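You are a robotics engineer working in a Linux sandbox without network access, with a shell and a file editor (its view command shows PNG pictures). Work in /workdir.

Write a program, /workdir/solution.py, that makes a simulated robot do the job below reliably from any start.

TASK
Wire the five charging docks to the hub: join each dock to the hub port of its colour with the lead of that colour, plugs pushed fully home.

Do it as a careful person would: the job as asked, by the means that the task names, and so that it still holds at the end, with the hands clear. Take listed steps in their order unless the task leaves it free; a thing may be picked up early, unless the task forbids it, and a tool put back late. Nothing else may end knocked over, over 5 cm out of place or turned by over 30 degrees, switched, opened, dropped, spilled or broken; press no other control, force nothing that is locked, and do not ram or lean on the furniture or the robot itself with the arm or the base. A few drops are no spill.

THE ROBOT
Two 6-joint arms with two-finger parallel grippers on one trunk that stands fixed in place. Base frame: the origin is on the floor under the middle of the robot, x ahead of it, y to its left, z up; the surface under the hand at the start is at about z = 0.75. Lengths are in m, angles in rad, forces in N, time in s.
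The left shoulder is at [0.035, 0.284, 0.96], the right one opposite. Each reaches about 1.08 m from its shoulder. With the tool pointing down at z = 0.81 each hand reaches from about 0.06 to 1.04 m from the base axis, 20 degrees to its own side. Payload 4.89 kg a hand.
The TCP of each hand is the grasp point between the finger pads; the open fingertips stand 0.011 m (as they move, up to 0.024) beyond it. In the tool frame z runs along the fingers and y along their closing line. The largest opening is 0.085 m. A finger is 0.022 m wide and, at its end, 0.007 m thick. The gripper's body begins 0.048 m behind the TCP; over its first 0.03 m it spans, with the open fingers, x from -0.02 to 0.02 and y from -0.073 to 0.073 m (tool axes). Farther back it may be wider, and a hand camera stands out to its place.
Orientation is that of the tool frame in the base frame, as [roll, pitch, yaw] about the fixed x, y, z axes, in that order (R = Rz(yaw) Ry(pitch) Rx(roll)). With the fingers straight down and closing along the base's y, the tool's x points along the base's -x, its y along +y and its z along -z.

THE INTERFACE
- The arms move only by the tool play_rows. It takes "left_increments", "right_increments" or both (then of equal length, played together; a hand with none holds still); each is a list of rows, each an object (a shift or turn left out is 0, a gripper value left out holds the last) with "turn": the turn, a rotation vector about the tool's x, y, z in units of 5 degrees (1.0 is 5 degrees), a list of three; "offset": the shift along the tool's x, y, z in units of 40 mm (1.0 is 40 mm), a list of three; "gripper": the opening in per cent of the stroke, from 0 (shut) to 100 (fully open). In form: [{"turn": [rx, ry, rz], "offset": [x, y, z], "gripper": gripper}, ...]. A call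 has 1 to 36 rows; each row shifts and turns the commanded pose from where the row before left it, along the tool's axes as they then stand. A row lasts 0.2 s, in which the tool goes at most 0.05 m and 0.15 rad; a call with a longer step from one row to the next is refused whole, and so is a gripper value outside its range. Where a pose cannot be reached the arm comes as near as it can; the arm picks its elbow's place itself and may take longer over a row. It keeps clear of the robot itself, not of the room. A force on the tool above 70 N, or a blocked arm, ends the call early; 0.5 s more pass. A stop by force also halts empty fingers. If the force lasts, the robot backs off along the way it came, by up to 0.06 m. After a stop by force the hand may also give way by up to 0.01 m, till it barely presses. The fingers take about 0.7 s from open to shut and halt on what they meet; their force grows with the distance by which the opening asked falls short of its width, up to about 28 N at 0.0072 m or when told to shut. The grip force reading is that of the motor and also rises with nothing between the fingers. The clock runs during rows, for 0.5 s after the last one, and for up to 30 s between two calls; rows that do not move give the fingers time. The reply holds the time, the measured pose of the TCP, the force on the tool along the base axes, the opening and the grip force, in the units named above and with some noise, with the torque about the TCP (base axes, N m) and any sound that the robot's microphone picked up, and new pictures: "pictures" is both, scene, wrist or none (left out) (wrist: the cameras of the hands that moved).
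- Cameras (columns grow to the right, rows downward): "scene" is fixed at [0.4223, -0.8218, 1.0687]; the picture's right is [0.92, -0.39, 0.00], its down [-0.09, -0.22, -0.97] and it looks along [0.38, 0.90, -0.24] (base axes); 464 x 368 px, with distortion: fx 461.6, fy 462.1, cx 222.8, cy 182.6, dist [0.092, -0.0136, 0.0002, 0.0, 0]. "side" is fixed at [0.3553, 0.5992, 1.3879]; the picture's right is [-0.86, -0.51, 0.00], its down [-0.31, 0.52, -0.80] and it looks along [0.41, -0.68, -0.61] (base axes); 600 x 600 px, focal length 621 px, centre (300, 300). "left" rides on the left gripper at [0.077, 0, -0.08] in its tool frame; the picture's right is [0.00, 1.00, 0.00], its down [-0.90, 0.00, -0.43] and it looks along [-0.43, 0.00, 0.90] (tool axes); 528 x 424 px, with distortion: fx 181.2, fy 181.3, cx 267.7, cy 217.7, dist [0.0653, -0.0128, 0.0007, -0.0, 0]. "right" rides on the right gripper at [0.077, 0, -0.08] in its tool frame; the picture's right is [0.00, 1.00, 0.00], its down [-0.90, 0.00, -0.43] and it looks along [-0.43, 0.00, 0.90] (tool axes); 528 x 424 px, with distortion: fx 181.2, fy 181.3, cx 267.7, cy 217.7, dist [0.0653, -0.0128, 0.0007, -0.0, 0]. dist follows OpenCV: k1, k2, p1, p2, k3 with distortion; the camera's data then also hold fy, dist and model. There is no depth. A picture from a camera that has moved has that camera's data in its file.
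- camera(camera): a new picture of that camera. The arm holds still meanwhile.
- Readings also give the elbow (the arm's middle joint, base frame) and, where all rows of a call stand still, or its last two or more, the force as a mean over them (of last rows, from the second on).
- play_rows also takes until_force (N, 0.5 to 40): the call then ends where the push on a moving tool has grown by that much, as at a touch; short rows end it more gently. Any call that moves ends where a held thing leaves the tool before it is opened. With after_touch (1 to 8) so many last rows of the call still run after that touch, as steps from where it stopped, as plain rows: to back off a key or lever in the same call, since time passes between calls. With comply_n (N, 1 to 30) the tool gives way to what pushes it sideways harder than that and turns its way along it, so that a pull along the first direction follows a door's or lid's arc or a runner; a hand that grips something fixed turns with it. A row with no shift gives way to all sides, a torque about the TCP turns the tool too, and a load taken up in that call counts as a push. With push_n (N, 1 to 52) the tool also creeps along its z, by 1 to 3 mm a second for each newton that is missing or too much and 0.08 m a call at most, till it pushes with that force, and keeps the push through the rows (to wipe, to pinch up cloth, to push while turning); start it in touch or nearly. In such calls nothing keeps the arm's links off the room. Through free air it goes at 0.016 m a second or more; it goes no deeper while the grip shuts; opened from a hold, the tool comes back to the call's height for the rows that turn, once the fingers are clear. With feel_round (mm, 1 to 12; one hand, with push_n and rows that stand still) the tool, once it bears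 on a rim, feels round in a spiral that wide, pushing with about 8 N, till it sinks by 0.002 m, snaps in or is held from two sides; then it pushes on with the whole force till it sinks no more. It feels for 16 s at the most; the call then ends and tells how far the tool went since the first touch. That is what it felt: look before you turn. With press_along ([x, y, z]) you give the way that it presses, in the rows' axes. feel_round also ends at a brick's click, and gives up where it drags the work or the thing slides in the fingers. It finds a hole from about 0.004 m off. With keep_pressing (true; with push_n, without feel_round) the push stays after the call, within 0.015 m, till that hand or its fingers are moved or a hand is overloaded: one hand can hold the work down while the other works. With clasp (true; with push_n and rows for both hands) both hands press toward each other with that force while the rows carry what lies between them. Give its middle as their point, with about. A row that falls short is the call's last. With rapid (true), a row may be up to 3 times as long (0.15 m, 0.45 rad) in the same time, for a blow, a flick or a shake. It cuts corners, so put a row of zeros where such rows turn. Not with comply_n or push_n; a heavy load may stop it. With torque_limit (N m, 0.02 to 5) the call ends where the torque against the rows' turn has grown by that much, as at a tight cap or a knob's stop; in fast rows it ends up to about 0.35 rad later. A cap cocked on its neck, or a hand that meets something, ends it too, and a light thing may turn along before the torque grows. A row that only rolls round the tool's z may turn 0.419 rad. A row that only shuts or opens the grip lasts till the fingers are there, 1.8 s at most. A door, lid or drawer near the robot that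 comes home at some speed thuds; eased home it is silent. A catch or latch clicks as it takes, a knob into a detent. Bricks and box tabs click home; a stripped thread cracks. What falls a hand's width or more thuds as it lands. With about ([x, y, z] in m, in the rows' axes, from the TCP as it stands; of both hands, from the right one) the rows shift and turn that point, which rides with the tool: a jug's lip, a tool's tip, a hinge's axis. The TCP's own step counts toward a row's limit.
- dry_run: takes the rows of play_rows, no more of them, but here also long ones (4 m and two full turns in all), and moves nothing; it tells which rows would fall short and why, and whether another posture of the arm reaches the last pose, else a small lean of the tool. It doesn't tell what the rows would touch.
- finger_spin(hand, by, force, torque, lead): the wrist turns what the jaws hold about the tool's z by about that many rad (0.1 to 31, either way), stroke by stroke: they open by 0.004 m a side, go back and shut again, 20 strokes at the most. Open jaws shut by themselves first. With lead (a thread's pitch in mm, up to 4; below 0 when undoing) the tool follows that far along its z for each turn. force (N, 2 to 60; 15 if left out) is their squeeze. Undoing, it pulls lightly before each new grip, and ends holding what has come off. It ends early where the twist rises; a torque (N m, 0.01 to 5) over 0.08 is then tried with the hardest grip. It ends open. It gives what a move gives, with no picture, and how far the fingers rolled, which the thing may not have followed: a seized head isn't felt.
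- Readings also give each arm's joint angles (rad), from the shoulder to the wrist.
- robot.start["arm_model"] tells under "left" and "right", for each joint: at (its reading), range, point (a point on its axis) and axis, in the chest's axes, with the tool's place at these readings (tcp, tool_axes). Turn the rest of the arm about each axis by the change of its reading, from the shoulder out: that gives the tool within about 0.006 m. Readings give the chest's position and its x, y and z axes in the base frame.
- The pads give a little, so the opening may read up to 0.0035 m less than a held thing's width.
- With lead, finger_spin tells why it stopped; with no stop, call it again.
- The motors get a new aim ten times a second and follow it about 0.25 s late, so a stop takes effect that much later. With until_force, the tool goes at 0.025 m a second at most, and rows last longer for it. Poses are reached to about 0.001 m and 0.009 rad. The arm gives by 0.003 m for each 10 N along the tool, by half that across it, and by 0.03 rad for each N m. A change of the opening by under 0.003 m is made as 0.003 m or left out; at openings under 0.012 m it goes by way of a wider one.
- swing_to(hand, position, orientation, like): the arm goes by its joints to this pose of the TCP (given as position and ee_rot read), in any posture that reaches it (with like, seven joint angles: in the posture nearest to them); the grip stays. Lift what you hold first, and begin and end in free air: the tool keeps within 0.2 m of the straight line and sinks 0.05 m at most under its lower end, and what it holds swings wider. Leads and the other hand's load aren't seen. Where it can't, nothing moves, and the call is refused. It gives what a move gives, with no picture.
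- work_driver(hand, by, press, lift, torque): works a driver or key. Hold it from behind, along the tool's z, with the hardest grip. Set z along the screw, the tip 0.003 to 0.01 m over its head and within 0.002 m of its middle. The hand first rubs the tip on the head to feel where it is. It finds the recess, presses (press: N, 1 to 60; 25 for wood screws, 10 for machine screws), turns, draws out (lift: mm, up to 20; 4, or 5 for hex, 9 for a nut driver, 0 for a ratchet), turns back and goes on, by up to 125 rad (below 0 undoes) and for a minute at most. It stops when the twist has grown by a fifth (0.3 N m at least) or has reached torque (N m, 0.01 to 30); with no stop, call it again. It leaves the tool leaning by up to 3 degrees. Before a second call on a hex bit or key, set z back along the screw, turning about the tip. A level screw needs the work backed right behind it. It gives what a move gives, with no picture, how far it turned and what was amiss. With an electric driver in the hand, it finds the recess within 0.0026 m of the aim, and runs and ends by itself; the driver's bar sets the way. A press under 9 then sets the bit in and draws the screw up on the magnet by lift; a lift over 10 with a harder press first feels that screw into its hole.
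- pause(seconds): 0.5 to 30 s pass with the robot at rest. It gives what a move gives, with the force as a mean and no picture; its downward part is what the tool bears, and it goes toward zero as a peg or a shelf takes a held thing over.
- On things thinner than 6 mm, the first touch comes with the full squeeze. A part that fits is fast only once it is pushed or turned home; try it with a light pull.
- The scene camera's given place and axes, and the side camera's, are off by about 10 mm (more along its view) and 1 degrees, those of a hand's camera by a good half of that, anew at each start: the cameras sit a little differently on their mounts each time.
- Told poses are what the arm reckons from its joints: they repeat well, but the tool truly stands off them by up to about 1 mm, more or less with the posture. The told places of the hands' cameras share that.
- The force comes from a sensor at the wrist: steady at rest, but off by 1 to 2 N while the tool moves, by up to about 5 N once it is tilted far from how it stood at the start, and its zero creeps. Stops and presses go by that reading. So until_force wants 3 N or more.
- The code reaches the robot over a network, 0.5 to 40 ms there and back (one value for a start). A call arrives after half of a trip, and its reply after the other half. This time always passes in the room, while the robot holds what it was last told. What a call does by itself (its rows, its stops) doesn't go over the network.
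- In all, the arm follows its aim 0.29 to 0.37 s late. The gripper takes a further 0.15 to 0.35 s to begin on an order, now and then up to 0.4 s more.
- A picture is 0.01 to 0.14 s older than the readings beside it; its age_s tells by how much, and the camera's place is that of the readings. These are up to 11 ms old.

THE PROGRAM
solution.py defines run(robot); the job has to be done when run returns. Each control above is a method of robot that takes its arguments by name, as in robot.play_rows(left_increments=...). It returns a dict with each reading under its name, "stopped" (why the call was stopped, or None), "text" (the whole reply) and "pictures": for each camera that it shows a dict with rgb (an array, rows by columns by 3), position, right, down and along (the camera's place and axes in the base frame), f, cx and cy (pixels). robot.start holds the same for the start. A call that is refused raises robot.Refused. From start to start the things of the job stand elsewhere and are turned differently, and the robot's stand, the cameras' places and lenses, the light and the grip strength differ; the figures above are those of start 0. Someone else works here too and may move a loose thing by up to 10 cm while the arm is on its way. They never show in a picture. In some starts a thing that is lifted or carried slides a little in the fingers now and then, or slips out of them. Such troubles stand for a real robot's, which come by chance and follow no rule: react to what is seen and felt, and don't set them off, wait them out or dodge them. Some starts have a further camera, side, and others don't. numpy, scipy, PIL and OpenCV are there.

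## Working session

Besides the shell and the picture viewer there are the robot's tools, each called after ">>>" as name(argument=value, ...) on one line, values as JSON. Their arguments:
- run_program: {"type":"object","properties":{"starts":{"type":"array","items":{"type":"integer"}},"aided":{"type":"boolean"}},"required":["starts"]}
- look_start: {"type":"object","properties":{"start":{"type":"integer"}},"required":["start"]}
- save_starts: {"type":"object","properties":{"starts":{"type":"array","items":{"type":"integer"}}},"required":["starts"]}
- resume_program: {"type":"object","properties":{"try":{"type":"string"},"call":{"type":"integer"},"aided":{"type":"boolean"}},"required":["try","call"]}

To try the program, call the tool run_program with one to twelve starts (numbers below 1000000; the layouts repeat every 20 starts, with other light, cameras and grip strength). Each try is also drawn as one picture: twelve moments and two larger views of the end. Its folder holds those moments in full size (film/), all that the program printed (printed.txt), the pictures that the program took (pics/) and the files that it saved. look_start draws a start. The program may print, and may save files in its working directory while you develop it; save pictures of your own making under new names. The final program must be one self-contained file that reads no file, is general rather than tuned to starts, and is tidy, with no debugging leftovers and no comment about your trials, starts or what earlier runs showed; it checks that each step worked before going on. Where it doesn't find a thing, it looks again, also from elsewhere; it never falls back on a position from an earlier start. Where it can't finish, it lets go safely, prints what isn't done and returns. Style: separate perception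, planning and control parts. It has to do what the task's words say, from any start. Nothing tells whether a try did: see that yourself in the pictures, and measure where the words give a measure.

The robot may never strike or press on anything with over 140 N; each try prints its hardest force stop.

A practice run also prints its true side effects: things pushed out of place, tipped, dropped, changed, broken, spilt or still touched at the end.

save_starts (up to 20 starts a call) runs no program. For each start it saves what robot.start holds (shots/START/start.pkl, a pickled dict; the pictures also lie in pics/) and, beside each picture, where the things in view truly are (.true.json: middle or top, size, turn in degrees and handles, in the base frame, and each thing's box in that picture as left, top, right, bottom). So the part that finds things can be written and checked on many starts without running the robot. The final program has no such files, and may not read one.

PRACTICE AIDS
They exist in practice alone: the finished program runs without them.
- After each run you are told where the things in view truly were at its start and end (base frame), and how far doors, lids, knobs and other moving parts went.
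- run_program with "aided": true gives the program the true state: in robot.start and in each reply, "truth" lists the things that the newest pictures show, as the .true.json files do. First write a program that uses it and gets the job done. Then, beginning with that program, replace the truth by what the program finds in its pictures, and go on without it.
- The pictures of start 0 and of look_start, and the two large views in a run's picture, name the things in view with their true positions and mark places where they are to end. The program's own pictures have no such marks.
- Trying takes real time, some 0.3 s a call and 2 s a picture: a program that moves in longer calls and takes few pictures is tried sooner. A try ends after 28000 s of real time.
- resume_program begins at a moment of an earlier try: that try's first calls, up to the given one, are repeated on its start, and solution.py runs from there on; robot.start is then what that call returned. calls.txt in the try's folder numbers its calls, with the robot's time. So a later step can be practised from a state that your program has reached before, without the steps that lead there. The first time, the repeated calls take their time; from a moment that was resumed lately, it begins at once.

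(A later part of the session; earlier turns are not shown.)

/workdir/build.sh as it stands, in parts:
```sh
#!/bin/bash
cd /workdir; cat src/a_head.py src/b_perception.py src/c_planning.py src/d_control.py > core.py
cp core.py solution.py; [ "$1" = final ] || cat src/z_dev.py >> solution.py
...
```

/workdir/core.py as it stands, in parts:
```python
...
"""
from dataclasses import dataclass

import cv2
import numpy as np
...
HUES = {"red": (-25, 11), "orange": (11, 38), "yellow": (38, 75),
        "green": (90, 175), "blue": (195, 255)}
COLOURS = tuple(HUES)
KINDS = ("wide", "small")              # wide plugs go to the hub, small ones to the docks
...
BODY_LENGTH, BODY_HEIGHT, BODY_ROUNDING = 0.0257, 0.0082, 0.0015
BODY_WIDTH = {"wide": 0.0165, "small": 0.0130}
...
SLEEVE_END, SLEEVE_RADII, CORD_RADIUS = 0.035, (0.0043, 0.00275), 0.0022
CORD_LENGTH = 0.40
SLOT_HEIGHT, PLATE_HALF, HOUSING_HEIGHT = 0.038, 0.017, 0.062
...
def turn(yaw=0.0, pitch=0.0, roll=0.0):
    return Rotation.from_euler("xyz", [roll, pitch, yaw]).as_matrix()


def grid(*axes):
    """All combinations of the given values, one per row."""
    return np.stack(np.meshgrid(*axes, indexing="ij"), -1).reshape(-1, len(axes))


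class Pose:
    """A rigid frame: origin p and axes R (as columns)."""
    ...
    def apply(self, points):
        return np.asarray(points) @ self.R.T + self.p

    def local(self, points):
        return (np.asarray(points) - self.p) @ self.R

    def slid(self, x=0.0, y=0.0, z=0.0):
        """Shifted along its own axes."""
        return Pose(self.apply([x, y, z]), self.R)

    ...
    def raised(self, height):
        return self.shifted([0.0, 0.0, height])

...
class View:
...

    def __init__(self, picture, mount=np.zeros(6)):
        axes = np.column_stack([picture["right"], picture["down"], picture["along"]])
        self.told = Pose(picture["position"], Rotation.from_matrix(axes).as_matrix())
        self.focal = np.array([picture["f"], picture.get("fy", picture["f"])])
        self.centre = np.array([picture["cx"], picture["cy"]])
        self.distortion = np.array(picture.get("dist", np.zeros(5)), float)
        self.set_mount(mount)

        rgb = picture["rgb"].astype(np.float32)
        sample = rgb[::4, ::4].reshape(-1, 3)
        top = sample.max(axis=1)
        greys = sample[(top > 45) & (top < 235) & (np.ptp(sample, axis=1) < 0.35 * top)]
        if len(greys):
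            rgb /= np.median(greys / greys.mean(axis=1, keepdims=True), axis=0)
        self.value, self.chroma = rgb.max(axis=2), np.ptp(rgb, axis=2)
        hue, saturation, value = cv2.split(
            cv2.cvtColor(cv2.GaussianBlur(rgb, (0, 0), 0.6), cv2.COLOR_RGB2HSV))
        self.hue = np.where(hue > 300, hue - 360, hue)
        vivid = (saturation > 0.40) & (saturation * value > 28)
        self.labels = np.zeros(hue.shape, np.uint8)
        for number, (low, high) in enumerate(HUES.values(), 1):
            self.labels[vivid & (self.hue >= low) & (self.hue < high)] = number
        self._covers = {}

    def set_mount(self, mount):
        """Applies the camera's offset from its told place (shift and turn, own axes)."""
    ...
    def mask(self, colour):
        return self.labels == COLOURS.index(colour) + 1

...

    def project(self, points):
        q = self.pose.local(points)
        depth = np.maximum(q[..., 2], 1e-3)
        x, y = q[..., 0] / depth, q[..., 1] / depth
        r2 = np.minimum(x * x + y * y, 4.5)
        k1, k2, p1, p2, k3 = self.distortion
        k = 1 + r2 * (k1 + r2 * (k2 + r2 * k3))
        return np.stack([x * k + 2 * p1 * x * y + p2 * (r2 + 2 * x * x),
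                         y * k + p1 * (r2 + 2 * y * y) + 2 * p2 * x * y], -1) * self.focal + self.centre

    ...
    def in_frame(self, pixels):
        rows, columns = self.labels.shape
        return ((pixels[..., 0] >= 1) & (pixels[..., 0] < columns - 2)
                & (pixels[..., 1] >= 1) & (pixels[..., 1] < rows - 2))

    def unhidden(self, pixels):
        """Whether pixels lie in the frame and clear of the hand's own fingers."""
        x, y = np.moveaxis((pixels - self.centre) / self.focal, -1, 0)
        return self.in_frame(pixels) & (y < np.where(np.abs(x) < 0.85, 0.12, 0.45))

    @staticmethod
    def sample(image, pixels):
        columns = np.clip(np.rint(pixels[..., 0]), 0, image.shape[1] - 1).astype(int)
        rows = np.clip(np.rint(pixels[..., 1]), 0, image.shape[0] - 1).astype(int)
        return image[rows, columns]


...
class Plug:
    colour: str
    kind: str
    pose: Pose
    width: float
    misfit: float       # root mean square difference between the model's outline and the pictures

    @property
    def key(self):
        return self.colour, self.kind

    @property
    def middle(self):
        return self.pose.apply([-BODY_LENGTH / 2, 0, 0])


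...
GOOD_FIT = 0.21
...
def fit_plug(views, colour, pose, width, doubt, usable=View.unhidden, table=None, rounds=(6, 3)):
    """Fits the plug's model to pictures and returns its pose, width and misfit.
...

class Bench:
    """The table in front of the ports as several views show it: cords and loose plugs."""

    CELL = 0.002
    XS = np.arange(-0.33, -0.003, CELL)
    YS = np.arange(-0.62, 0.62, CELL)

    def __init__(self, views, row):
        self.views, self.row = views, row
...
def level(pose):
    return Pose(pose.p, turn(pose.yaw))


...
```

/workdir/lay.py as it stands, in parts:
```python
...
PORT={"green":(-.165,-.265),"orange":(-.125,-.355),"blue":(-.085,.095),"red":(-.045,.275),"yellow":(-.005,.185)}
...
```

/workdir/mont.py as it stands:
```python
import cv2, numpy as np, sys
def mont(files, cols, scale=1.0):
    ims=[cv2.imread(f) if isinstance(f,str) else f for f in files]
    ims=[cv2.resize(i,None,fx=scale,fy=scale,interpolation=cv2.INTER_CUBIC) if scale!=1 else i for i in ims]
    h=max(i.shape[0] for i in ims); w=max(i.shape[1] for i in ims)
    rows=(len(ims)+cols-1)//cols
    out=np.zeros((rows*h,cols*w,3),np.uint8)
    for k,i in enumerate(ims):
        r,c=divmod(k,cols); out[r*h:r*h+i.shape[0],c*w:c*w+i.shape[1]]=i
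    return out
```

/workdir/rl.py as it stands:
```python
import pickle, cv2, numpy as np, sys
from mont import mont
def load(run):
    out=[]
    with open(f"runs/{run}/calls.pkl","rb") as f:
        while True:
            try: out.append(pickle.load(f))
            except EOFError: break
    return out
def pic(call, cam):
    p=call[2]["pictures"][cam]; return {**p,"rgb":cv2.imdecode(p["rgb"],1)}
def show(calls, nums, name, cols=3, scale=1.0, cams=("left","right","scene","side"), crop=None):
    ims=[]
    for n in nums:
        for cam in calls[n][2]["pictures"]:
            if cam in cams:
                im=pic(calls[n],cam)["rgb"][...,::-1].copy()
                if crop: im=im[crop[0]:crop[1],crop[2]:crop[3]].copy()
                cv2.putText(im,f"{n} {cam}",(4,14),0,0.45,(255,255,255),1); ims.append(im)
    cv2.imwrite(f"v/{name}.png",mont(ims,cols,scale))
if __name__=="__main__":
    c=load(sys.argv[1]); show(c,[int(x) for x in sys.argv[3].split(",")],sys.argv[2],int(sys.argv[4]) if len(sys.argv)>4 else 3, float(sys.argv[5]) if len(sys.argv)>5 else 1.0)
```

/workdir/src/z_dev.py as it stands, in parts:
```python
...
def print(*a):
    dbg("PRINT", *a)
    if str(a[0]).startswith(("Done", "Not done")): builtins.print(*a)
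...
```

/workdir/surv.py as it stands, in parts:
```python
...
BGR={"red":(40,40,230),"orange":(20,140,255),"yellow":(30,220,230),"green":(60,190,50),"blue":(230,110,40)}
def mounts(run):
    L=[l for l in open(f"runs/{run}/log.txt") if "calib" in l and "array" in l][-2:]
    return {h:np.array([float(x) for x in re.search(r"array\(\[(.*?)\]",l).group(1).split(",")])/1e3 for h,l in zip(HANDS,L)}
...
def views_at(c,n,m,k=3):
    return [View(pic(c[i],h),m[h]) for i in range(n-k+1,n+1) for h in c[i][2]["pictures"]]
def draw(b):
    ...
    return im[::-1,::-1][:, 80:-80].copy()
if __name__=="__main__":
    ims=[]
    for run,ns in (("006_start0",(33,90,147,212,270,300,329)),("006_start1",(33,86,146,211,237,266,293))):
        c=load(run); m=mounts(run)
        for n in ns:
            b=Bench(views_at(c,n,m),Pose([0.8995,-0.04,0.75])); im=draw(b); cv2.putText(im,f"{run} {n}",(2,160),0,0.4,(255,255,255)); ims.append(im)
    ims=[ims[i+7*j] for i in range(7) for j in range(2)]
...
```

View /workdir/v/a.png

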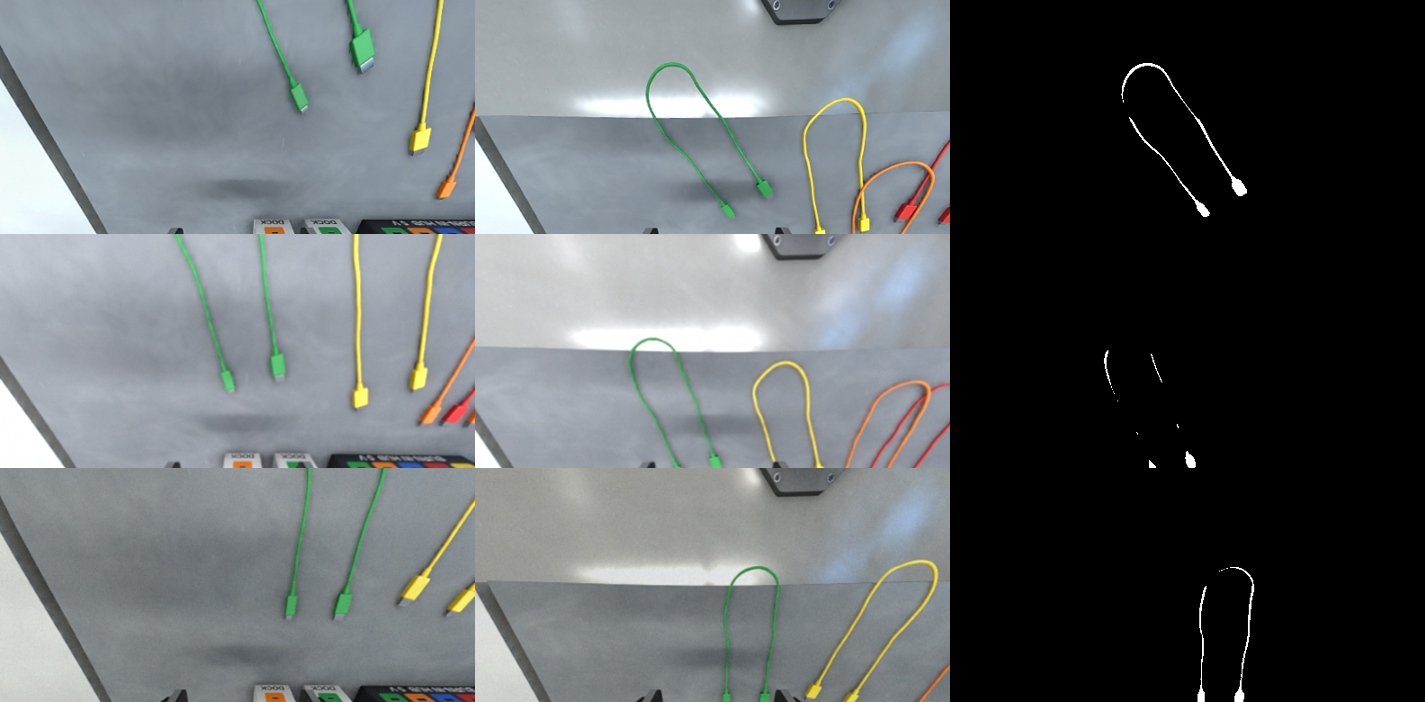

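```bash
cd /workdir && python3 - <<'E'
s=open("src/b_perception.py").read()
s=s.replace('''        self._covers = {}

    def set_mount''','''        self.tint = np.clip((saturation - 0.12) / 0.25, 0, 1) * (saturation * value > 14)
        self._covers, self._ridges = {}, {}

    def set_mount''')
s=s.replace('''    def project(self, points):
''','''    def ridges(self, colour):
        """Two maps: of the middles of things of this colour (hidden ones count half), and of their bulk."""
        if colour not in self._ridges:
            low, high = HUES[colour]
            own = self.tint * ((self.hue >= low) & (self.hue < high))
            others = ((self.labels > 0) & (own == 0)).astype(np.float32)
            bulk = cv2.GaussianBlur(own, (0, 0), 3.0)
            self._ridges[colour] = cv2.GaussianBlur(0.75 * own + 0.45 * others, (0, 0), 1.1) + 0.4 * bulk, bulk
        return self._ridges[colour]

    def project(self, points):
''')
a=s.index("class Bench:")
s=s[:a]+'''# ---- leads ---------------------------------------------------------------------------

SPACING = 0.005         # of the points along a traced cord


@dataclass
class Lead:
    """A lead's centre line from the front of its wide plug to the front of its small one."""
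    colour: str
    points: np.ndarray
    plugs: dict         # by kind; None for an end that was not seen

    def from_end(self, kind):
        return self.points if kind == "wide" else self.points[::-1]


@dataclass
class Crossing:
    lower: str          # colours
    upper: str
    point: np.ndarray


class Bench:
    """The table in front of the ports as several views show it: the leads and how they cross."""

    # The ways a cord may go on: change of heading, bend per step and slope.
    FAN = grid(np.radians(np.arange(-21, 22, 7)), np.radians(np.arange(-13.5, 14, 4.5)),
               [-0.6, -0.35, -0.15, 0, 0.15, 0.35, 0.6])

    def __init__(self, views, row, ports, seated):
        self.views, self.row, self.ports = views, row, ports
        leads = (self._find_lead(colour, seated) for colour in COLOURS)
        self.leads = {lead.colour: lead for lead in leads if lead is not None}
        self.crossings = [crossing for a, b in combinations(self.leads.values(), 2)
                          for crossing in self._cross(a, b)]

    def _support(self, colour, points, layer=0):
        """How well the views agree that there is something of this colour at these points."""
        total, weight = np.zeros((2, *points.shape[:-1]))
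        probes = points.reshape(-1, 3)[::23]
        for view in self.views:
            if view.unhidden(view.project(probes)).any():
                pixels = view.project(points)
                visible = view.unhidden(pixels)
                total += visible * ndimage.map_coordinates(
                    view.ridges(colour)[layer], [pixels[..., 1], pixels[..., 0]], order=1, mode="nearest")
                weight += visible
        return total / np.maximum(weight, 1.5)

    def _follow(self, colour, point, yaw):
        """Follows a cord from a point, looking 3 cm ahead at each step, until it ends."""
        points, slope, ahead = [], 0.0, np.arange(6)
        swing, bend, slopes = self.FAN.T
        while len(points) * SPACING < LEAD_LENGTH + 0.03:
            yaws = yaw + swing[:, None] + bend[:, None] * ahead
            steps = np.stack([np.cos(yaws), np.sin(yaws), slopes[:, None] + 0 * ahead], -1)
            arcs = point + SPACING * np.cumsum(steps / np.linalg.norm(steps, axis=-1, keepdims=True), axis=1)
            support = self._support(colour, arcs)
            height = np.abs(arcs[..., 2] - self.row.p[2] - CORD_RADIUS).mean(axis=1)
            best = np.argmax(np.average(support, axis=1, weights=9 - ahead) - 0.2 * swing ** 2 - 0.4 * bend ** 2
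                             - 0.15 * (slopes - slope) ** 2 - 0.6 * height)
            if support[best].max() < 0.5 or self.row.local(arcs[best, 0])[0] > 0:
                break
            point, yaw, slope = arcs[best, 0], yaws[best, 0] + bend[best] / 2, slopes[best]
            points.append(point)
        return points

    def _seeds(self, colour):
        """Points with headings at which the views agree on a straight piece of cord, best first."""
        for height in (0.003, 0.012, 0.024):
            cells = self.row.apply(grid(np.arange(-0.32, -0.04, 0.002), np.arange(-0.6, 0.6, 0.002), [height]))
            cells = cells[np.argsort(-self._support(colour, cells))[:1500:5]]
            yaws = np.radians(np.arange(0, 180, 6))
            lines = np.arange(-0.03, 0.031, 0.0075)[:, None] * np.array([turn(yaw)[:, 0] for yaw in yaws])[:, None]
            scores = self._support(colour, cells[:, None, None] + lines).min(axis=-1)
            while scores.max() > 0.55:
                cell, yaw = np.unravel_index(scores.argmax(), scores.shape)
                yield cells[cell], yaws[yaw]
                scores[np.linalg.norm(cells - cells[cell], axis=1) < 0.08] = 0

    def _cut_at_plug(self, colour, points):
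        """Makes a traced line end at the front of a plug; also gives that plug's rough pose, or None."""
        bulk = ndimage.uniform_filter1d(self._support(colour, points, layer=1), 3)
        usual, first = np.median(bulk), max(len(points) - 30, 10)
        if len(points) <= first or bulk[first:].max() < usual + 0.15:
            return points, None
        sleeve = first + np.argmax(bulk[first:] > (usual + bulk[first:].max()) / 2)
        heading = points[min(sleeve + 1, len(points) - 1)] - points[sleeve - 4]
        pose = Pose(points[sleeve], turn(np.arctan2(heading[1], heading[0]))).slid(x=BODY_LENGTH + 0.004)
        pose.p[2] = max(pose.p[2], self.row.p[2] + BODY_HEIGHT / 2)
        return np.vstack([points[:sleeve], np.linspace(points[sleeve], pose.p, 7)]), pose

    def _fit(self, colour, pose):
        """Fits a plug in the nearest views, lying flat or else on its side."""
        views = [view for view in self.views if view.unhidden(view.project(pose.p))]
        views = sorted(views, key=lambda view: np.linalg.norm(view.pose.p - pose.p))[:4]
        doubt = 0.02, 0.02, 0.004, 0.25, 0.2, 0.5, 0.002
        fits = [fit_plug(views, colour, pose, 0.0148, doubt)]
        if fits[0][2] > 0.13 or fits[0][1] < 0.012:
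            upright = pose.raised(0.003) @ Pose([0, 0, 0], turn(roll=np.pi / 2))
            fits.append(fit_plug(views, colour, upright, 0.0148, doubt))
        fitted, width, misfit = min(fits, key=lambda fit: fit[2])
        if misfit > GOOD_FIT or not 0.0115 < width < 0.0185:
            return Plug(colour, None, pose, 0.0148, np.inf)
        return Plug(colour, None, fitted, width, misfit)

    def _plug_at(self, colour, pose):
        """The plug at an end of a lead, its kind still open unless it is in one of its ports."""
        if pose is None:
            return None
        for kind in KINDS:
            x, y, z = self.ports[colour, kind].local(pose.p)
            if x > -0.016 and abs(y) < 0.015 and abs(z) < 0.015:
                return Plug(colour, kind, self.ports[colour, kind], BODY_WIDTH[kind], 0.0, in_port=True)
        return self._fit(colour, pose)

    def _traces(self, colour, seated):
        """Lines along a lead with the rough poses of their ends, traced from its ports or from seeds."""
        for kind in KINDS:
            if (colour, kind) in seated:
                port = self.ports[colour, kind]
                head = port.apply(np.outer(np.arange(0, -SLEEVE_END, -SPACING), [1, 0, 0]))
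                if self._support(colour, head[2:]).mean() > 0.6:
                    points = np.array([*head, *self._follow(colour, head[-1], port.yaw + np.pi)])
                    yield *self._cut_at_plug(colour, points), port
        for point, yaw in islice(self._seeds(colour), 4):
            points = np.array([*self._follow(colour, point, yaw)[::-1], point,
                               *self._follow(colour, point, yaw + np.pi)])
            points, first = self._cut_at_plug(colour, points[::-1])
            yield *self._cut_at_plug(colour, points[::-1]), first

    def _find_lead(self, colour, seated):
        best = None
        for points, last, first in self._traces(colour, seated):
            flaw = abs(len(points) * SPACING - LEAD_LENGTH) + 0.1 * (first is None) + 0.1 * (last is None)
            if best is None or flaw < best[0]:
                best = flaw, points, [first, last]
            if flaw < 0.03:
                break
        if best is None:
            return None
        points, plugs = best[1], [self._plug_at(colour, pose) for pose in best[2]]
        wideness = [0.0148 if plug is None else plug.width + 10 * (plug.width - 0.0148) * plug.in_port
                    for plug in plugs]
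        if wideness[0] < wideness[1]:
            points, plugs = points[::-1], plugs[::-1]
        for plug, kind in zip(plugs, KINDS):
            if plug is not None:
                plug.kind = kind
        return Lead(colour, points, dict(zip(KINDS, plugs)))

    def _hidden_by(self, points, colour):
        """In how many pixels the views show another colour along a piece of a cord."""
        fine = ndimage.zoom(points, (5, 1), order=1)
        pixels = [view.project(fine) for view in self.views]
        return sum(np.sum(view.unhidden(p) & view.sample(view.mask(colour), p)) for view, p in zip(self.views, pixels))

    def _cross(self, a, b):
        """The places where two leads lie on each other; the one that is hidden there is the lower."""
        gaps = np.linalg.norm(a.points[:, None, :2] - b.points[None, :, :2], axis=-1)
        patches, _ = ndimage.label(gaps < 0.0045, np.ones((3, 3)))
        for rows, columns in ndimage.find_objects(patches):
            on_a, on_b = (lead.points[max(span.start - 3, 0):span.stop + 3] for lead, span in ((a, rows), (b, columns)))
            rise = a.points[rows, 2].mean() - b.points[columns, 2].mean()
            hidden = self._hidden_by(on_a, b.colour), self._hidden_by(on_b, a.colour)
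            a_on_top = rise / 0.012 + (hidden[1] - hidden[0]) / (sum(hidden) + 2) > 0
            yield Crossing(*((b.colour, a.colour) if a_on_top else (a.colour, b.colour)), a.points[rows].mean(axis=0))

'''
s=s.replace('''    misfit: float       # root mean square difference between the model's outline and the pictures
''','''    misfit: float       # root mean square difference between the model's outline and the pictures
    in_port: bool = False
''')
open("src/b_perception.py","w").write(s)
s=open("src/a_head.py").read()
s=s.replace("from dataclasses import dataclass\n","from dataclasses import dataclass\nfrom itertools import combinations, islice, permutations\n").replace("CORD_LENGTH = 0.40","LEAD_LENGTH = 0.47                     # from the front of one body to that of the other")
open("src/a_head.py","w").write(s)
E
cat src/a_head.py src/b_perception.py > core.py
cat > tr.py <<'E'
import time, pickle, sys
from surv import *
def drawb(b,title="",H=280,S=600):
    im=np.full((H,640,3),40,np.uint8); P=lambda p:(int(300-p[1]*S),int((0.91-p[0])*S))
    for c,L in b.leads.items():
        for p in L.points: cv2.circle(im,P(p),max(1,int((p[2]-0.748)*70+1)),BGR[c],-1 if p[2]>0.749 else 1)
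        for k,p in L.plugs.items():
            if p is not None and not p.in_port:
                q=p.pose.apply(np.array([[0,1,0],[0,-1,0],[-1,-1,0],[-1,1,0]])*[BODY_LENGTH,BODY_WIDTH[k]/2,0])
                cv2.polylines(im,[np.array([P(x) for x in q])],True,(255,255,255) if p.misfit<1 else (255,0,255),1)
    for x in b.crossings: cv2.circle(im,P(x.point),6,BGR[x.upper],1)
    cv2.putText(im,title,(2,H-5),0,0.45,(255,255,255)); return im
def bench7(s):
    run=f"007_start{s}"; c=load(run); st=pickle.load(open(f"runs/{run}/state.pkl","rb")); row=Pose(*st["row"])
    return views_at(c,len(c)-1,st["mount"],5),row,{k:Pose(p,row.R) for k,p in st["ports"]["right"].items()},c
def truth(c,n):
    T={}
    for x in c[:n+1]:
        for t in x[2].get("truth",[]) or []: T[t["name"]]=t
    return T
def report(b,T):
    out=[]
    for col in COLOURS:
        L=b.leads.get(col)
        if L is None: out.append(col+" NONE"); continue
        o=f"{col[0]}{len(L.points)*5}"
        for k,p in L.plugs.items():
            t=T.get(f"{k} {col} plug")
            if p is None: o+=" --"
            elif p.in_port: o+=" P"
            elif t: o+=" %.0f/%.2f"%(1e3*np.linalg.norm(p.pose.apply([-0.0135,0,0])-t["centre"]),p.misfit)
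        out.append(o)
    return " | ".join(out)
if __name__=="__main__":
    ims=[]
    for s in (1,2,4,5,9,11,14,16):
        V,row,ports,c=bench7(s); t=time.time()
        b=Bench(V,row,ports,set())
        print(s,report(b,truth(c,99)),round(time.time()-t,1)); ims.append(drawb(b,str(s)))
    cv2.imwrite("v/a.png",mont(ims,2))
E
python3 tr.py
```

```text
1 r495 1/0.09 1/0.10 | o490 1/0.09 1/0.10 | y490 2/0.09 1/0.09 | g495 2/0.09 0/0.10 | b495 2/0.12 1/0.11 2.7
2 r490 1/0.11 1/0.11 | o490 1/0.09 1/0.11 | y490 1/0.10 1/0.10 | g490 1/0.10 2/0.11 | b490 1/0.09 1/0.10 2.7
4 r495 1/0.11 1/0.12 | o490 2/0.10 1/0.12 | y490 1/0.11 1/0.11 | g490 1/0.11 1/0.12 | b490 1/0.11 0/0.12 2.6
5 r490 2/0.10 1/0.10 | o490 2/0.11 1/0.11 | y490 2/0.09 1/0.09 | g490 1/0.09 1/0.11 | b490 2/0.09 1/0.09 2.6
9 r495 2/0.11 1/0.12 | o490 2/0.12 1/0.12 | y490 2/0.11 1/0.11 | g495 1/0.11 1/0.11 | b490 2/0.11 1/0.11 2.5
11 r495 2/0.12 1/0.12 | o495 2/0.12 1/0.11 | y495 1/0.10 1/0.10 | g490 1/0.12 1/0.10 | b485 2/0.10 1/0.10 2.8
14 r490 2/0.12 1/0.12 | o485 1/0.11 1/0.12 | y485 1/0.10 1/0.11 | g260 -- 0/0.11 | b490 1/0.11 1/0.12 2.8
16 r490 2/0.11 2/0.09 | o495 2/0.10 2/0.09 | y490 2/0.10 2/0.09 | g495 2/0.10 2/0.08 | b490 2/0.08 2/0.10 2.7
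```

View /workdir/v/a.png

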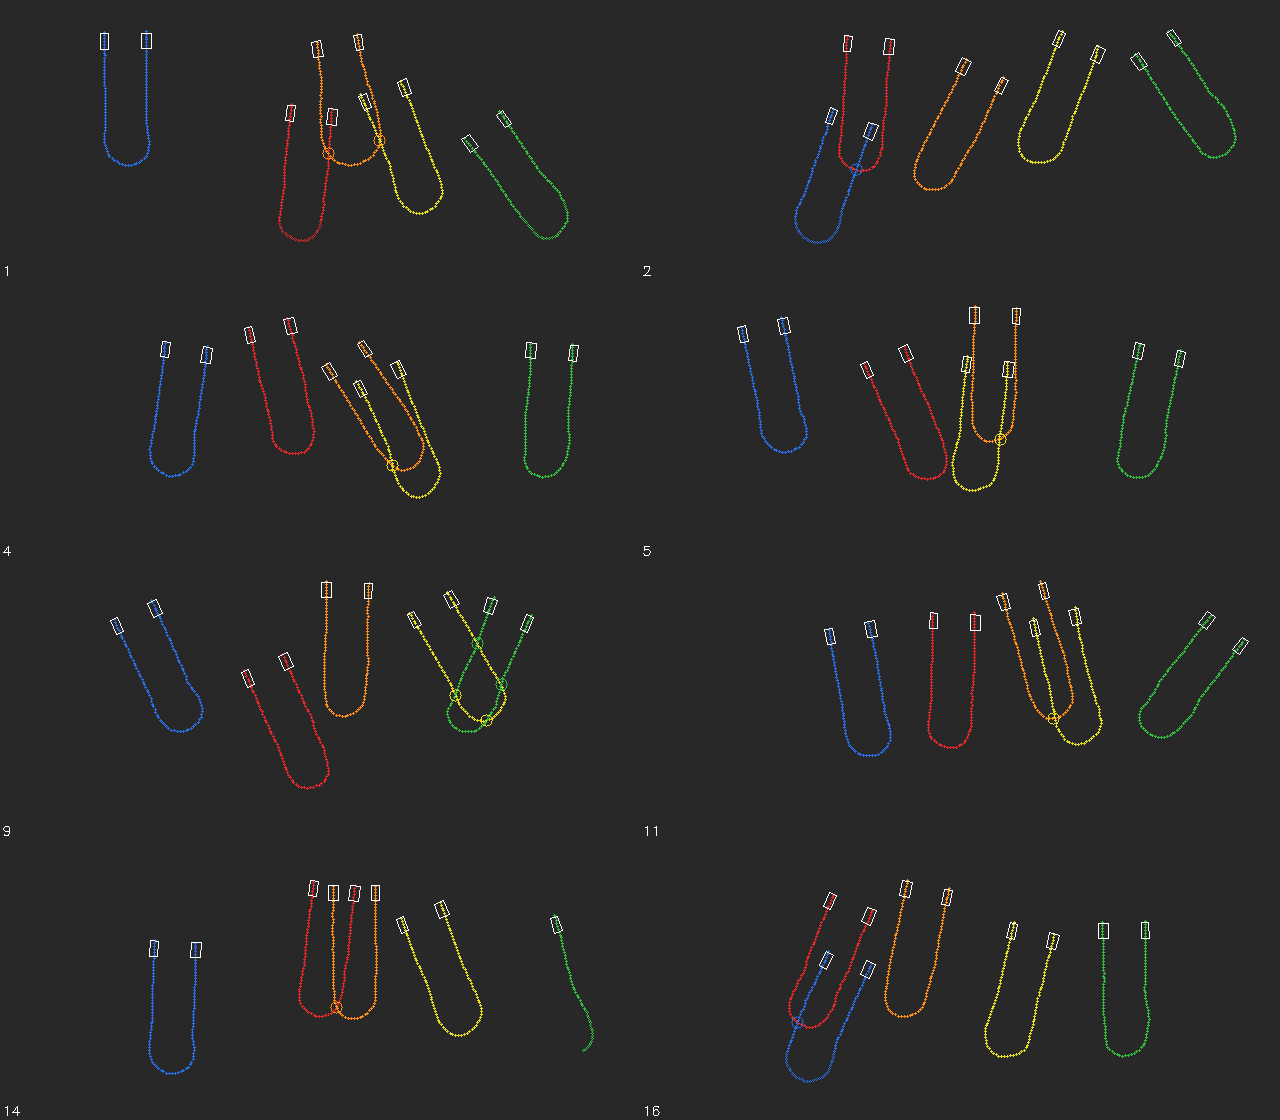

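```bash
cd /workdir && python3 - <<'E'
s=open("src/b_perception.py").read()
s=s.replace('''        self.tint = np.clip((saturation - 0.12) / 0.25, 0, 1) * (saturation * value > 14)
''','''        self.tint = np.clip((saturation * value / np.clip(value, 60, 110) - 0.12) / 0.22, 0, 1)
''')
open("src/b_perception.py","w").write(s)
E
sed -i 's/LEAD_LENGTH = 0.47 /LEAD_LENGTH = 0.485/' src/a_head.py; cat src/a_head.py src/b_perception.py > core.py; python3 tr.py | cut -c1-130; cat > tr2.py <<'E'
from tr import *
from lay import PORT
ims=[]
ports={(c,k):Pose([0.8995,y,0.788]) for c,ys in PORT.items() for k,y in zip(KINDS,ys)}
for run,ns in (("006_start0",(212,270,300,329,646)),("006_start1",(146,237,266,293,342))):
    c=load(run); m=mounts(run)
    for n in ns:
        T=truth(c,n); seated={key for key,p in ports.items() if np.linalg.norm(np.array(T[f"{key[1]} {key[0]} plug"]["centre"])-p.p+[0.0135,0,0])<0.004}
        t=time.time(); b=Bench(views_at(c,n,m),Pose([0.8995,0,0.75]),ports,seated); print(n,report(b,T),round(time.time()-t,1)); ims.append(drawb(b,f"{run} {n}",H=220,S=700))
cv2.imwrite("v/a.png",mont(ims,2))
E
python3 tr2.py
```

```text
1 r495 1/0.09 1/0.10 | o490 1/0.09 1/0.10 | y490 2/0.09 1/0.09 | g475 77/inf 1/0.10 | b490 2/0.12 1/0.11 2.7
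2 r490 1/0.11 1/0.11 | o490 1/0.09 1/0.11 | y490 1/0.10 1/0.10 | g490 1/0.10 2/0.11 | b485 1/0.09 1/0.10 2.5
4 r495 1/0.11 1/0.12 | o485 2/0.10 1/0.12 | y490 1/0.11 1/0.11 | g490 1/0.11 1/0.12 | b490 1/0.11 0/0.12 2.4
5 r490 2/0.10 1/0.10 | o485 2/0.11 1/0.11 | y490 2/0.09 1/0.09 | g490 1/0.09 1/0.11 | b490 2/0.09 1/0.09 2.5
9 r495 2/0.11 1/0.12 | o490 2/0.12 1/0.12 | y490 2/0.11 1/0.11 | g490 1/0.11 1/0.11 | b495 2/0.11 1/0.11 2.5
11 r495 2/0.12 1/0.12 | o495 2/0.12 1/0.11 | y490 1/0.10 1/0.10 | g490 1/0.12 1/0.10 | b490 2/0.10 1/0.10 2.8
14 r490 2/0.12 1/0.12 | o490 1/0.11 1/0.12 | y490 1/0.10 1/0.11 | g495 1/0.10 0/0.11 | b490 1/0.11 1/0.12 2.6
16 r495 2/0.11 2/0.09 | o490 2/0.10 2/0.09 | y495 2/0.10 2/0.09 | g490 2/0.10 2/0.08 | b490 2/0.08 2/0.10 2.6
212 r495 P P | o485 2/0.09 -- | y575 1/0.09 -- | g500 P P | b145 -- 0/0.09 2.4
270 r495 P P | o485 2/0.09 -- | y530 1/0.08 -- | g500 P 16/inf | b490 P P 2.1
300 r495 P P | o500 -- -- | y490 P 2/0.08 | g505 P 21/inf | b490 P P 1.4
329 r495 P P | o505 2/0.12 -- | y325 -- -- | g500 P 17/inf | b490 P P 2.1
646 r490 P -- | o500 -- -- | y425 1/0.14 -- | g485 P P | b490 P P 2.7
146 r135 -- 1/0.10 | o490 2/0.09 P | y185 2/0.10 -- | g495 P P | b505 2/0.11 0/0.11 1.8
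237 r495 2/0.13 P | o490 P P | y180 2/0.11 -- | g490 P P | b250 -- P 1.9
266 r495 P P | o490 P P | y185 2/0.11 -- | g490 P P | b250 -- P 1.6
293 r495 P P | o490 P P | y505 -- -- | g495 P P | b255 -- P 1.8
342 r495 P P | o495 P 0/0.11 | y490 2/0.11 -- | g500 P P | b270 -- P 1.9
```

View /workdir/v/a.png

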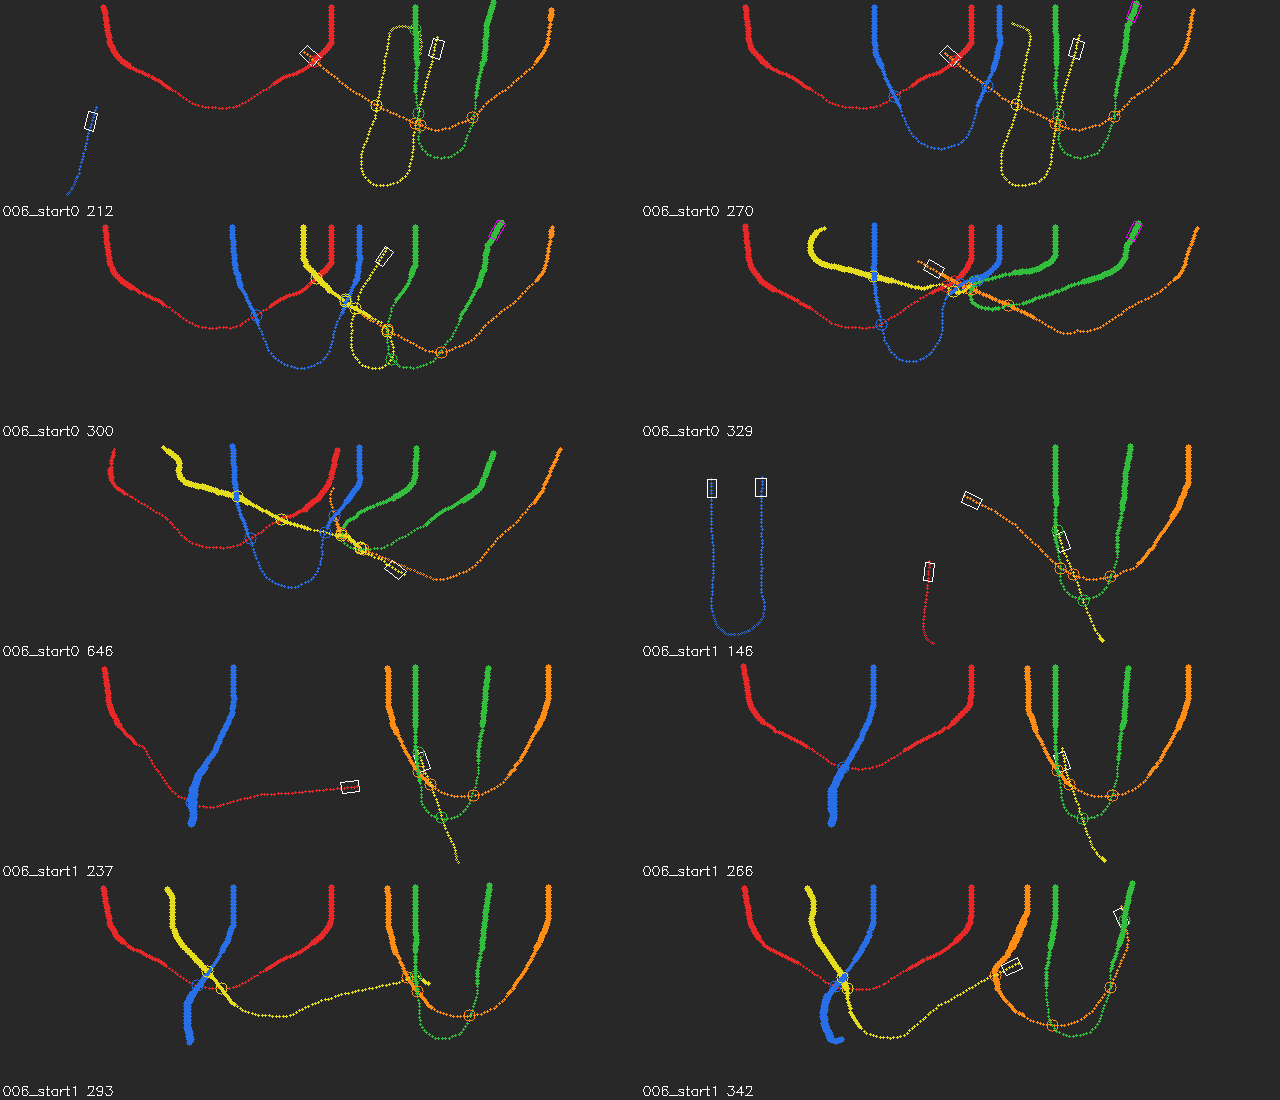

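```bash
cd /workdir && python3 - <<'E'
s=open("src/b_perception.py").read()
s=s.replace('''    def __init__(self, picture, mount=np.zeros(6)):
''','''    def __init__(self, picture, mount, fingers_wide):
        self.fingers_wide = fingers_wide
''')
s=s.replace('''        return self.in_frame(pixels) & (y < np.where(np.abs(x) < 0.85, 0.12, 0.45))
''','''        between = self.fingers_wide & (np.abs(x) < 0.22) & (y < 0.65)
        return self.in_frame(pixels) & ((y < np.clip(0.55 * np.abs(x) - 0.2, 0.12, 0.5)) | between)
''')
a=s.index("    # The ways a cord may go on"); b=s.index("    def __init__(self, views, row, ports")
s=s[:a]+'''    # The ways a cord may go on: a swing and a bend for each step, both sideways and upward.
    FAN = np.radians(grid(*[np.arange(-2, 3) * angle for angle in (8, 7, 6, 6)]))

'''+s[b:]
a=s.index("    def _follow("); b=s.index("    def _fit(self, colour, pose)")
s=s[:a]+'''    def _follow(self, colour, point, heading):
        """Follows a cord from a point, looking 3 cm ahead at each step, until it ends."""
        points, ahead = [], np.arange(6)
        yaws, rises = (self.FAN[:, [i]] + self.FAN[:, [i + 2]] * ahead for i in (0, 1))
        fan = np.stack([np.cos(yaws) * np.cos(rises), np.sin(yaws) * np.cos(rises), np.sin(rises)], -1)
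        stiffness = self.FAN ** 2 @ [0.2, 0.3, 0.4, 0.6]
        while len(points) * SPACING < LEAD_LENGTH + 0.02:
            steps = fan @ pointing(heading).T
            arcs = point + SPACING * np.cumsum(steps, axis=1)
            support = self._support(colour, arcs)
            height = np.abs(arcs[..., 2] - self.row.p[2] - CORD_RADIUS).mean(axis=1)
            best = np.argmax(np.average(support, axis=1, weights=9 - ahead) - stiffness - 0.6 * height)
            if support[best].max() < 0.5 or self.row.local(arcs[best, 0])[0] > 0.004:
                break
            point, heading = arcs[best, 0], steps[best, :2].sum(axis=0)
            points.append(point)
        return points

    def _seeds(self, colour):
        """Points with headings at which the views agree on a straight piece of cord, best first."""
        headings = np.array([turn(yaw)[:, 0] for yaw in np.radians(np.arange(0, 180, 6))])
        lines = np.arange(-0.03, 0.031, 0.0075)[:, None] * headings[:, None]
        for height in (0.003, 0.012, 0.024):
            cells = self.row.apply(grid(np.arange(-0.32, -0.04, 0.002), np.arange(-0.6, 0.6, 0.002), [height]))
            cells = cells[np.argsort(-self._support(colour, cells))[:1500:5]]
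            scores = self._support(colour, cells[:, None, None] + lines).min(axis=-1)
            while scores.max() > 0.55:
                cell, way = np.unravel_index(scores.argmax(), scores.shape)
                yield cells[cell], headings[way]
                scores[np.linalg.norm(cells - cells[cell], axis=1) < 0.08] = 0

    def _traces(self, colour, seated):
        """Lines along a lead, traced from its ports and then from seeds on the table."""
        for kind in KINDS:
            port = self.ports[colour, kind]
            head = port.apply(np.outer(np.arange(0, -SLEEVE_END, -SPACING), [1, 0, 0]))
            if (colour, kind) in seated and self._support(colour, head[3:]).mean() > 0.6:
                yield np.array([*head, *self._follow(colour, head[-1], -port.R[:, 0])])
        for point, heading in islice(self._seeds(colour), 4):
            yield np.array([*self._follow(colour, point, heading)[::-1], point, *self._follow(colour, point, -heading)])

    def _trim(self, colour, points):
        """Cuts a traced line down to the lead; tells how bulky its two ends are, as plugs should be."""
        bulk = self._support(colour, points, layer=1)
        bulk = ndimage.uniform_filter1d(bulk - np.median(bulk), 5, mode="constant")
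        full, count = round(LEAD_LENGTH / SPACING), len(points)
        if count >= full - 3:
            spans = [(first, first + length) for length in range(full - 3, full + 3)
                     for first in range(count - length + 1)]
            first, last = max(spans, key=lambda span: bulk[span[0] + 2] + bulk[span[1] - 3])
        else:
            reach = min(20, count // 3)
            first = max(np.argmax(bulk[:reach + 1]) - 2, 0) if bulk[:reach + 1].max() > PLUG_BULK else 0
            last = count - max(np.argmax(bulk[:-reach - 2:-1]) - 2, 0) * (bulk[-reach - 1:].max() > PLUG_BULK)
        return points[first:last], bulk[[min(first + 2, count - 1), max(last - 3, 0)]]

'''+s[b:]
a=s.index("    def _plug_at("); b=s.index("    def _hidden_by(")
s=s[:a]+'''    def _plug_at(self, colour, points):
        """The plug at the start of a line, its kind still open unless it is in one of its ports."""
        for kind in KINDS:
            port = self.ports[colour, kind]
            if np.linalg.norm(points[:7] - port.slid(x=-0.018).p, axis=1).min() < 0.011:
                return Plug(colour, kind, port, BODY_WIDTH[kind], 0.0, in_port=True)
        heading = points[3] - points[9]
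        pose = Pose(points[5], turn(np.arctan2(heading[1], heading[0]))).slid(x=BODY_LENGTH)
        pose.p[2] = max(points[2:6, 2].mean(), self.row.p[2] + BODY_HEIGHT / 2)
        return self._fit(colour, pose)

    def _find_lead(self, colour, seated):
        found = []
        for points in self._traces(colour, seated):
            points, bulks = self._trim(colour, points)
            missing = max(LEAD_LENGTH - 0.02 - len(points) * SPACING, 0)
            if len(points) > 20:
                found.append((missing + 0.3 * np.maximum(PLUG_BULK - bulks, 0).sum(), missing, points, bulks))
                if found[-1][0] < 0.01:
                    break
        if not found:
            return None
        _, missing, points, bulks = min(found, key=lambda trace: trace[0])
        plugs = [self._plug_at(colour, line) if not missing or bulk > PLUG_BULK else None
                 for line, bulk in zip((points, points[::-1]), bulks)]
        wideness = [0.0 if plug is None else (plug.width - EITHER_WIDTH) * (1 + 10 * plug.in_port) for plug in plugs]
        if wideness[0] < wideness[1]:
            points, plugs = points[::-1], plugs[::-1]
        for plug, kind in zip(plugs, KINDS):
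            if plug is not None:
                plug.kind = kind
        return Lead(colour, points, dict(zip(KINDS, plugs)))

'''+s[b:]
s=s.replace("0.0148","EITHER_WIDTH")
s=s.replace('''SPACING = 0.005         # of the points along a traced cord
''','''SPACING = 0.005         # of the points along a traced cord
PLUG_BULK = 0.15        # by so much a plug's body stands out in the map of bulk
EITHER_WIDTH = 0.0148   # between the widths of the two kinds of plug
''')
open("src/b_perception.py","w").write(s)
s=open("src/a_head.py").read()
s=s.replace('''def grid(''','''def pointing(heading):
    """Axes with x along a heading and y level."""
    return turn(np.arctan2(heading[1], heading[0]), -np.arctan2(heading[2], np.hypot(*heading[:2])))


def grid(''')
open("src/a_head.py","w").write(s)
E
sed -i 's/View(pic(c\[i\],h),m\[h\])/View(pic(c[i],h),m[h],True)/' surv.py
cat src/a_head.py src/b_perception.py > core.py; python3 tr.py | cut -c1-130; python3 tr2.py
```

```text
1 r485 1/0.09 1/0.10 | o480 1/0.09 1/0.09 | y480 2/0.08 1/0.08 | g495 2/0.09 1/0.10 | b480 2/0.11 1/0.11 3.3
2 r480 1/0.10 1/0.10 | o480 1/0.09 1/0.10 | y480 1/0.10 1/0.10 | g480 1/0.11 2/0.11 | b475 1/0.09 1/0.10 3.1
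4 r485 1/0.11 1/0.11 | o480 2/0.10 1/0.11 | y480 1/0.10 1/0.10 | g485 1/0.11 1/0.12 | b480 1/0.10 0/0.12 3.0
5 r480 2/0.09 1/0.07 | o475 2/0.11 1/0.11 | y475 2/0.09 1/0.09 | g485 1/0.10 1/0.11 | b480 2/0.08 1/0.09 3.3
9 r480 2/0.11 1/0.12 | o475 2/0.12 2/0.12 | y480 2/0.11 1/0.10 | g480 1/0.10 1/0.11 | b480 2/0.10 1/0.11 3.3
11 r485 2/0.12 1/0.12 | o475 2/0.11 1/0.10 | y480 1/0.10 1/0.10 | g490 1/0.12 1/0.10 | b480 1/0.09 1/0.10 3.5
14 r485 2/0.11 1/0.12 | o475 1/0.11 1/0.11 | y480 1/0.10 1/0.10 | g495 65/inf 0/0.11 | b480 1/0.11 1/0.12 4.4
16 r480 2/0.10 2/0.09 | o480 3/0.09 2/0.09 | y480 2/0.08 2/0.10 | g480 2/0.10 2/0.09 | b480 2/0.08 2/0.10 3.2
212 r485 P P | o495 2/0.09 P | y480 1/0.09 2/0.10 | g495 P P | b475 1/0.09 217/inf 2.2
270 r485 P P | o490 2/0.09 P | y470 1/0.08 1/0.10 | g495 P P | b475 P P 2.1
300 r490 P P | o495 2/0.10 P | y475 P 2/0.08 | g495 P P | b470 P P 1.9
329 r490 P P | o495 2/0.12 P | y470 86/inf 16/inf | g485 P P | b475 P P 2.4
646 r485 P P | o495 2/0.16 P | y495 1/0.15 P | g490 P P | b490 P P 2.4
146 r470 100/inf 366/inf | o490 2/0.09 P | y470 153/inf 148/inf | g495 P P | b485 272/inf 0/0.11 7.4
237 r490 2/0.13 P | o495 P P | y470 246/inf 141/inf | g495 P P | b480 2/0.11 P 2.6
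266 r495 P P | o495 P 13/inf | y475 152/inf 149/inf | g495 P P | b490 2/0.13 P 1.9
293 r495 P P | o495 P P | y495 2/0.14 P | g495 P P | b490 2/0.12 P 2.6
342 r495 P P | o485 P 0/0.10 | y470 2/0.11 P | g495 P P | b485 2/0.12 P 1.5
```

```bash
cd /workdir && python3 - <<'E'
s=open("src/b_perception.py").read()
s=s.replace('''    def _follow(self, colour, point, heading):
        """Follows a cord from a point, looking 3 cm ahead at each step, until it ends."""
        points, ahead = [], np.arange(6)
''','''    def _follow(self, colour, points, heading):
        """Carries a traced line on, looking 3 cm ahead at each step, until the cord ends."""
        points, ahead = list(points), np.arange(6)
''')
s=s.replace('''        while len(points) * SPACING < LEAD_LENGTH + 0.02:
            steps = fan @ pointing(heading).T
            arcs = point + SPACING * np.cumsum(steps, axis=1)
''','''        for _ in range(round(LEAD_LENGTH / SPACING) + 4):
            steps = fan @ pointing(heading).T
            arcs = points[-1] + SPACING * np.cumsum(steps, axis=1)
''')
s=s.replace('''            point, heading = arcs[best, 0], steps[best, :2].sum(axis=0)
            points.append(point)
        return points
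''','''            points.append(arcs[best, 0])
            heading = steps[best, :2].sum(axis=0)
            if len(points) > 14 and np.dot(heading, points[-5] - points[-9]) < 0:
                break                       # sharper than a cord bends: the line has turned round in a plug
        return np.array(points)
''')
s=s.replace('''                yield np.array([*head, *self._follow(colour, head[-1], -port.R[:, 0])])
''','''                yield self._follow(colour, head, -port.R[:, 0])
''')
s=s.replace('''            yield np.array([*self._follow(colour, point, heading)[::-1], point, *self._follow(colour, point, -heading)])
''','''            yield self._follow(colour, self._follow(colour, [point], heading)[::-1], -heading)
''')
s=s.replace("np.maximum(weight, 1.5)","np.maximum(weight, 2)")
open("src/b_perception.py","w").write(s)
E
cat src/a_head.py src/b_perception.py > core.py; python3 tr.py | cut -c1-130; python3 tr2.py
```

```text
1 r485 1/0.09 1/0.10 | o480 1/0.09 1/0.09 | y480 2/0.08 1/0.08 | g470 2/0.13 216/inf | b480 2/0.11 1/0.11 3.3
2 r480 1/0.10 1/0.10 | o480 1/0.09 1/0.10 | y480 1/0.10 1/0.10 | g480 1/0.11 2/0.11 | b475 1/0.09 1/0.10 3.0
4 r485 1/0.11 1/0.11 | o480 2/0.10 1/0.11 | y480 1/0.10 1/0.10 | g490 1/0.11 1/0.12 | b480 1/0.10 0/0.12 3.0
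5 r480 2/0.09 1/0.07 | o475 2/0.11 1/0.11 | y475 2/0.09 1/0.09 | g485 1/0.10 1/0.11 | b480 2/0.08 1/0.09 3.0
9 r480 2/0.11 1/0.12 | o475 2/0.12 2/0.12 | y480 2/0.11 1/0.10 | g480 1/0.10 1/0.11 | b480 2/0.10 1/0.11 3.2
11 r485 2/0.12 1/0.12 | o475 2/0.11 1/0.10 | y480 1/0.10 1/0.10 | g490 1/0.12 1/0.10 | b480 1/0.09 1/0.10 3.2
14 r485 2/0.11 1/0.12 | o475 1/0.11 1/0.11 | y480 1/0.10 1/0.10 | g495 1/0.10 253/0.00 | b480 1/0.11 1/0.12 3.8
16 r480 2/0.10 2/0.09 | o480 3/0.09 2/0.09 | y480 2/0.08 2/0.10 | g480 2/0.10 2/0.09 | b480 2/0.08 2/0.10 2.8
212 r485 P P | o495 2/0.09 P | y480 1/0.09 2/0.10 | g495 P P | b270 -- 0/0.09 1.9
270 r485 P P | o490 2/0.09 P | y470 1/0.08 1/0.10 | g495 P P | b475 P P 1.8
300 r485 P P | o495 2/0.10 P | y475 P 2/0.08 | g495 P P | b475 P P 1.9
329 r490 P P | o495 2/0.12 P | y440 -- P | g395 P -- | b475 P P 3.0
646 r485 P P | o495 2/0.16 P | y470 36/inf P | g490 P P | b490 P P 2.9
146 r475 140/inf 274/inf | o490 2/0.09 P | y470 194/inf 137/inf | g495 P P | b470 268/inf 0/0.11 3.3
237 r490 2/0.13 P | o495 P P | y470 246/inf 139/inf | g495 P P | b480 2/0.11 P 2.2
266 r495 P P | o495 P P | y475 153/inf 150/inf | g495 P P | b490 2/0.13 P 1.4
293 r495 P P | o495 P P | y495 2/0.14 P | g495 P P | b490 2/0.12 P 2.6
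342 r495 P P | o485 P 0/0.10 | y470 2/0.11 P | g495 P P | b485 2/0.12 P 1.3
```

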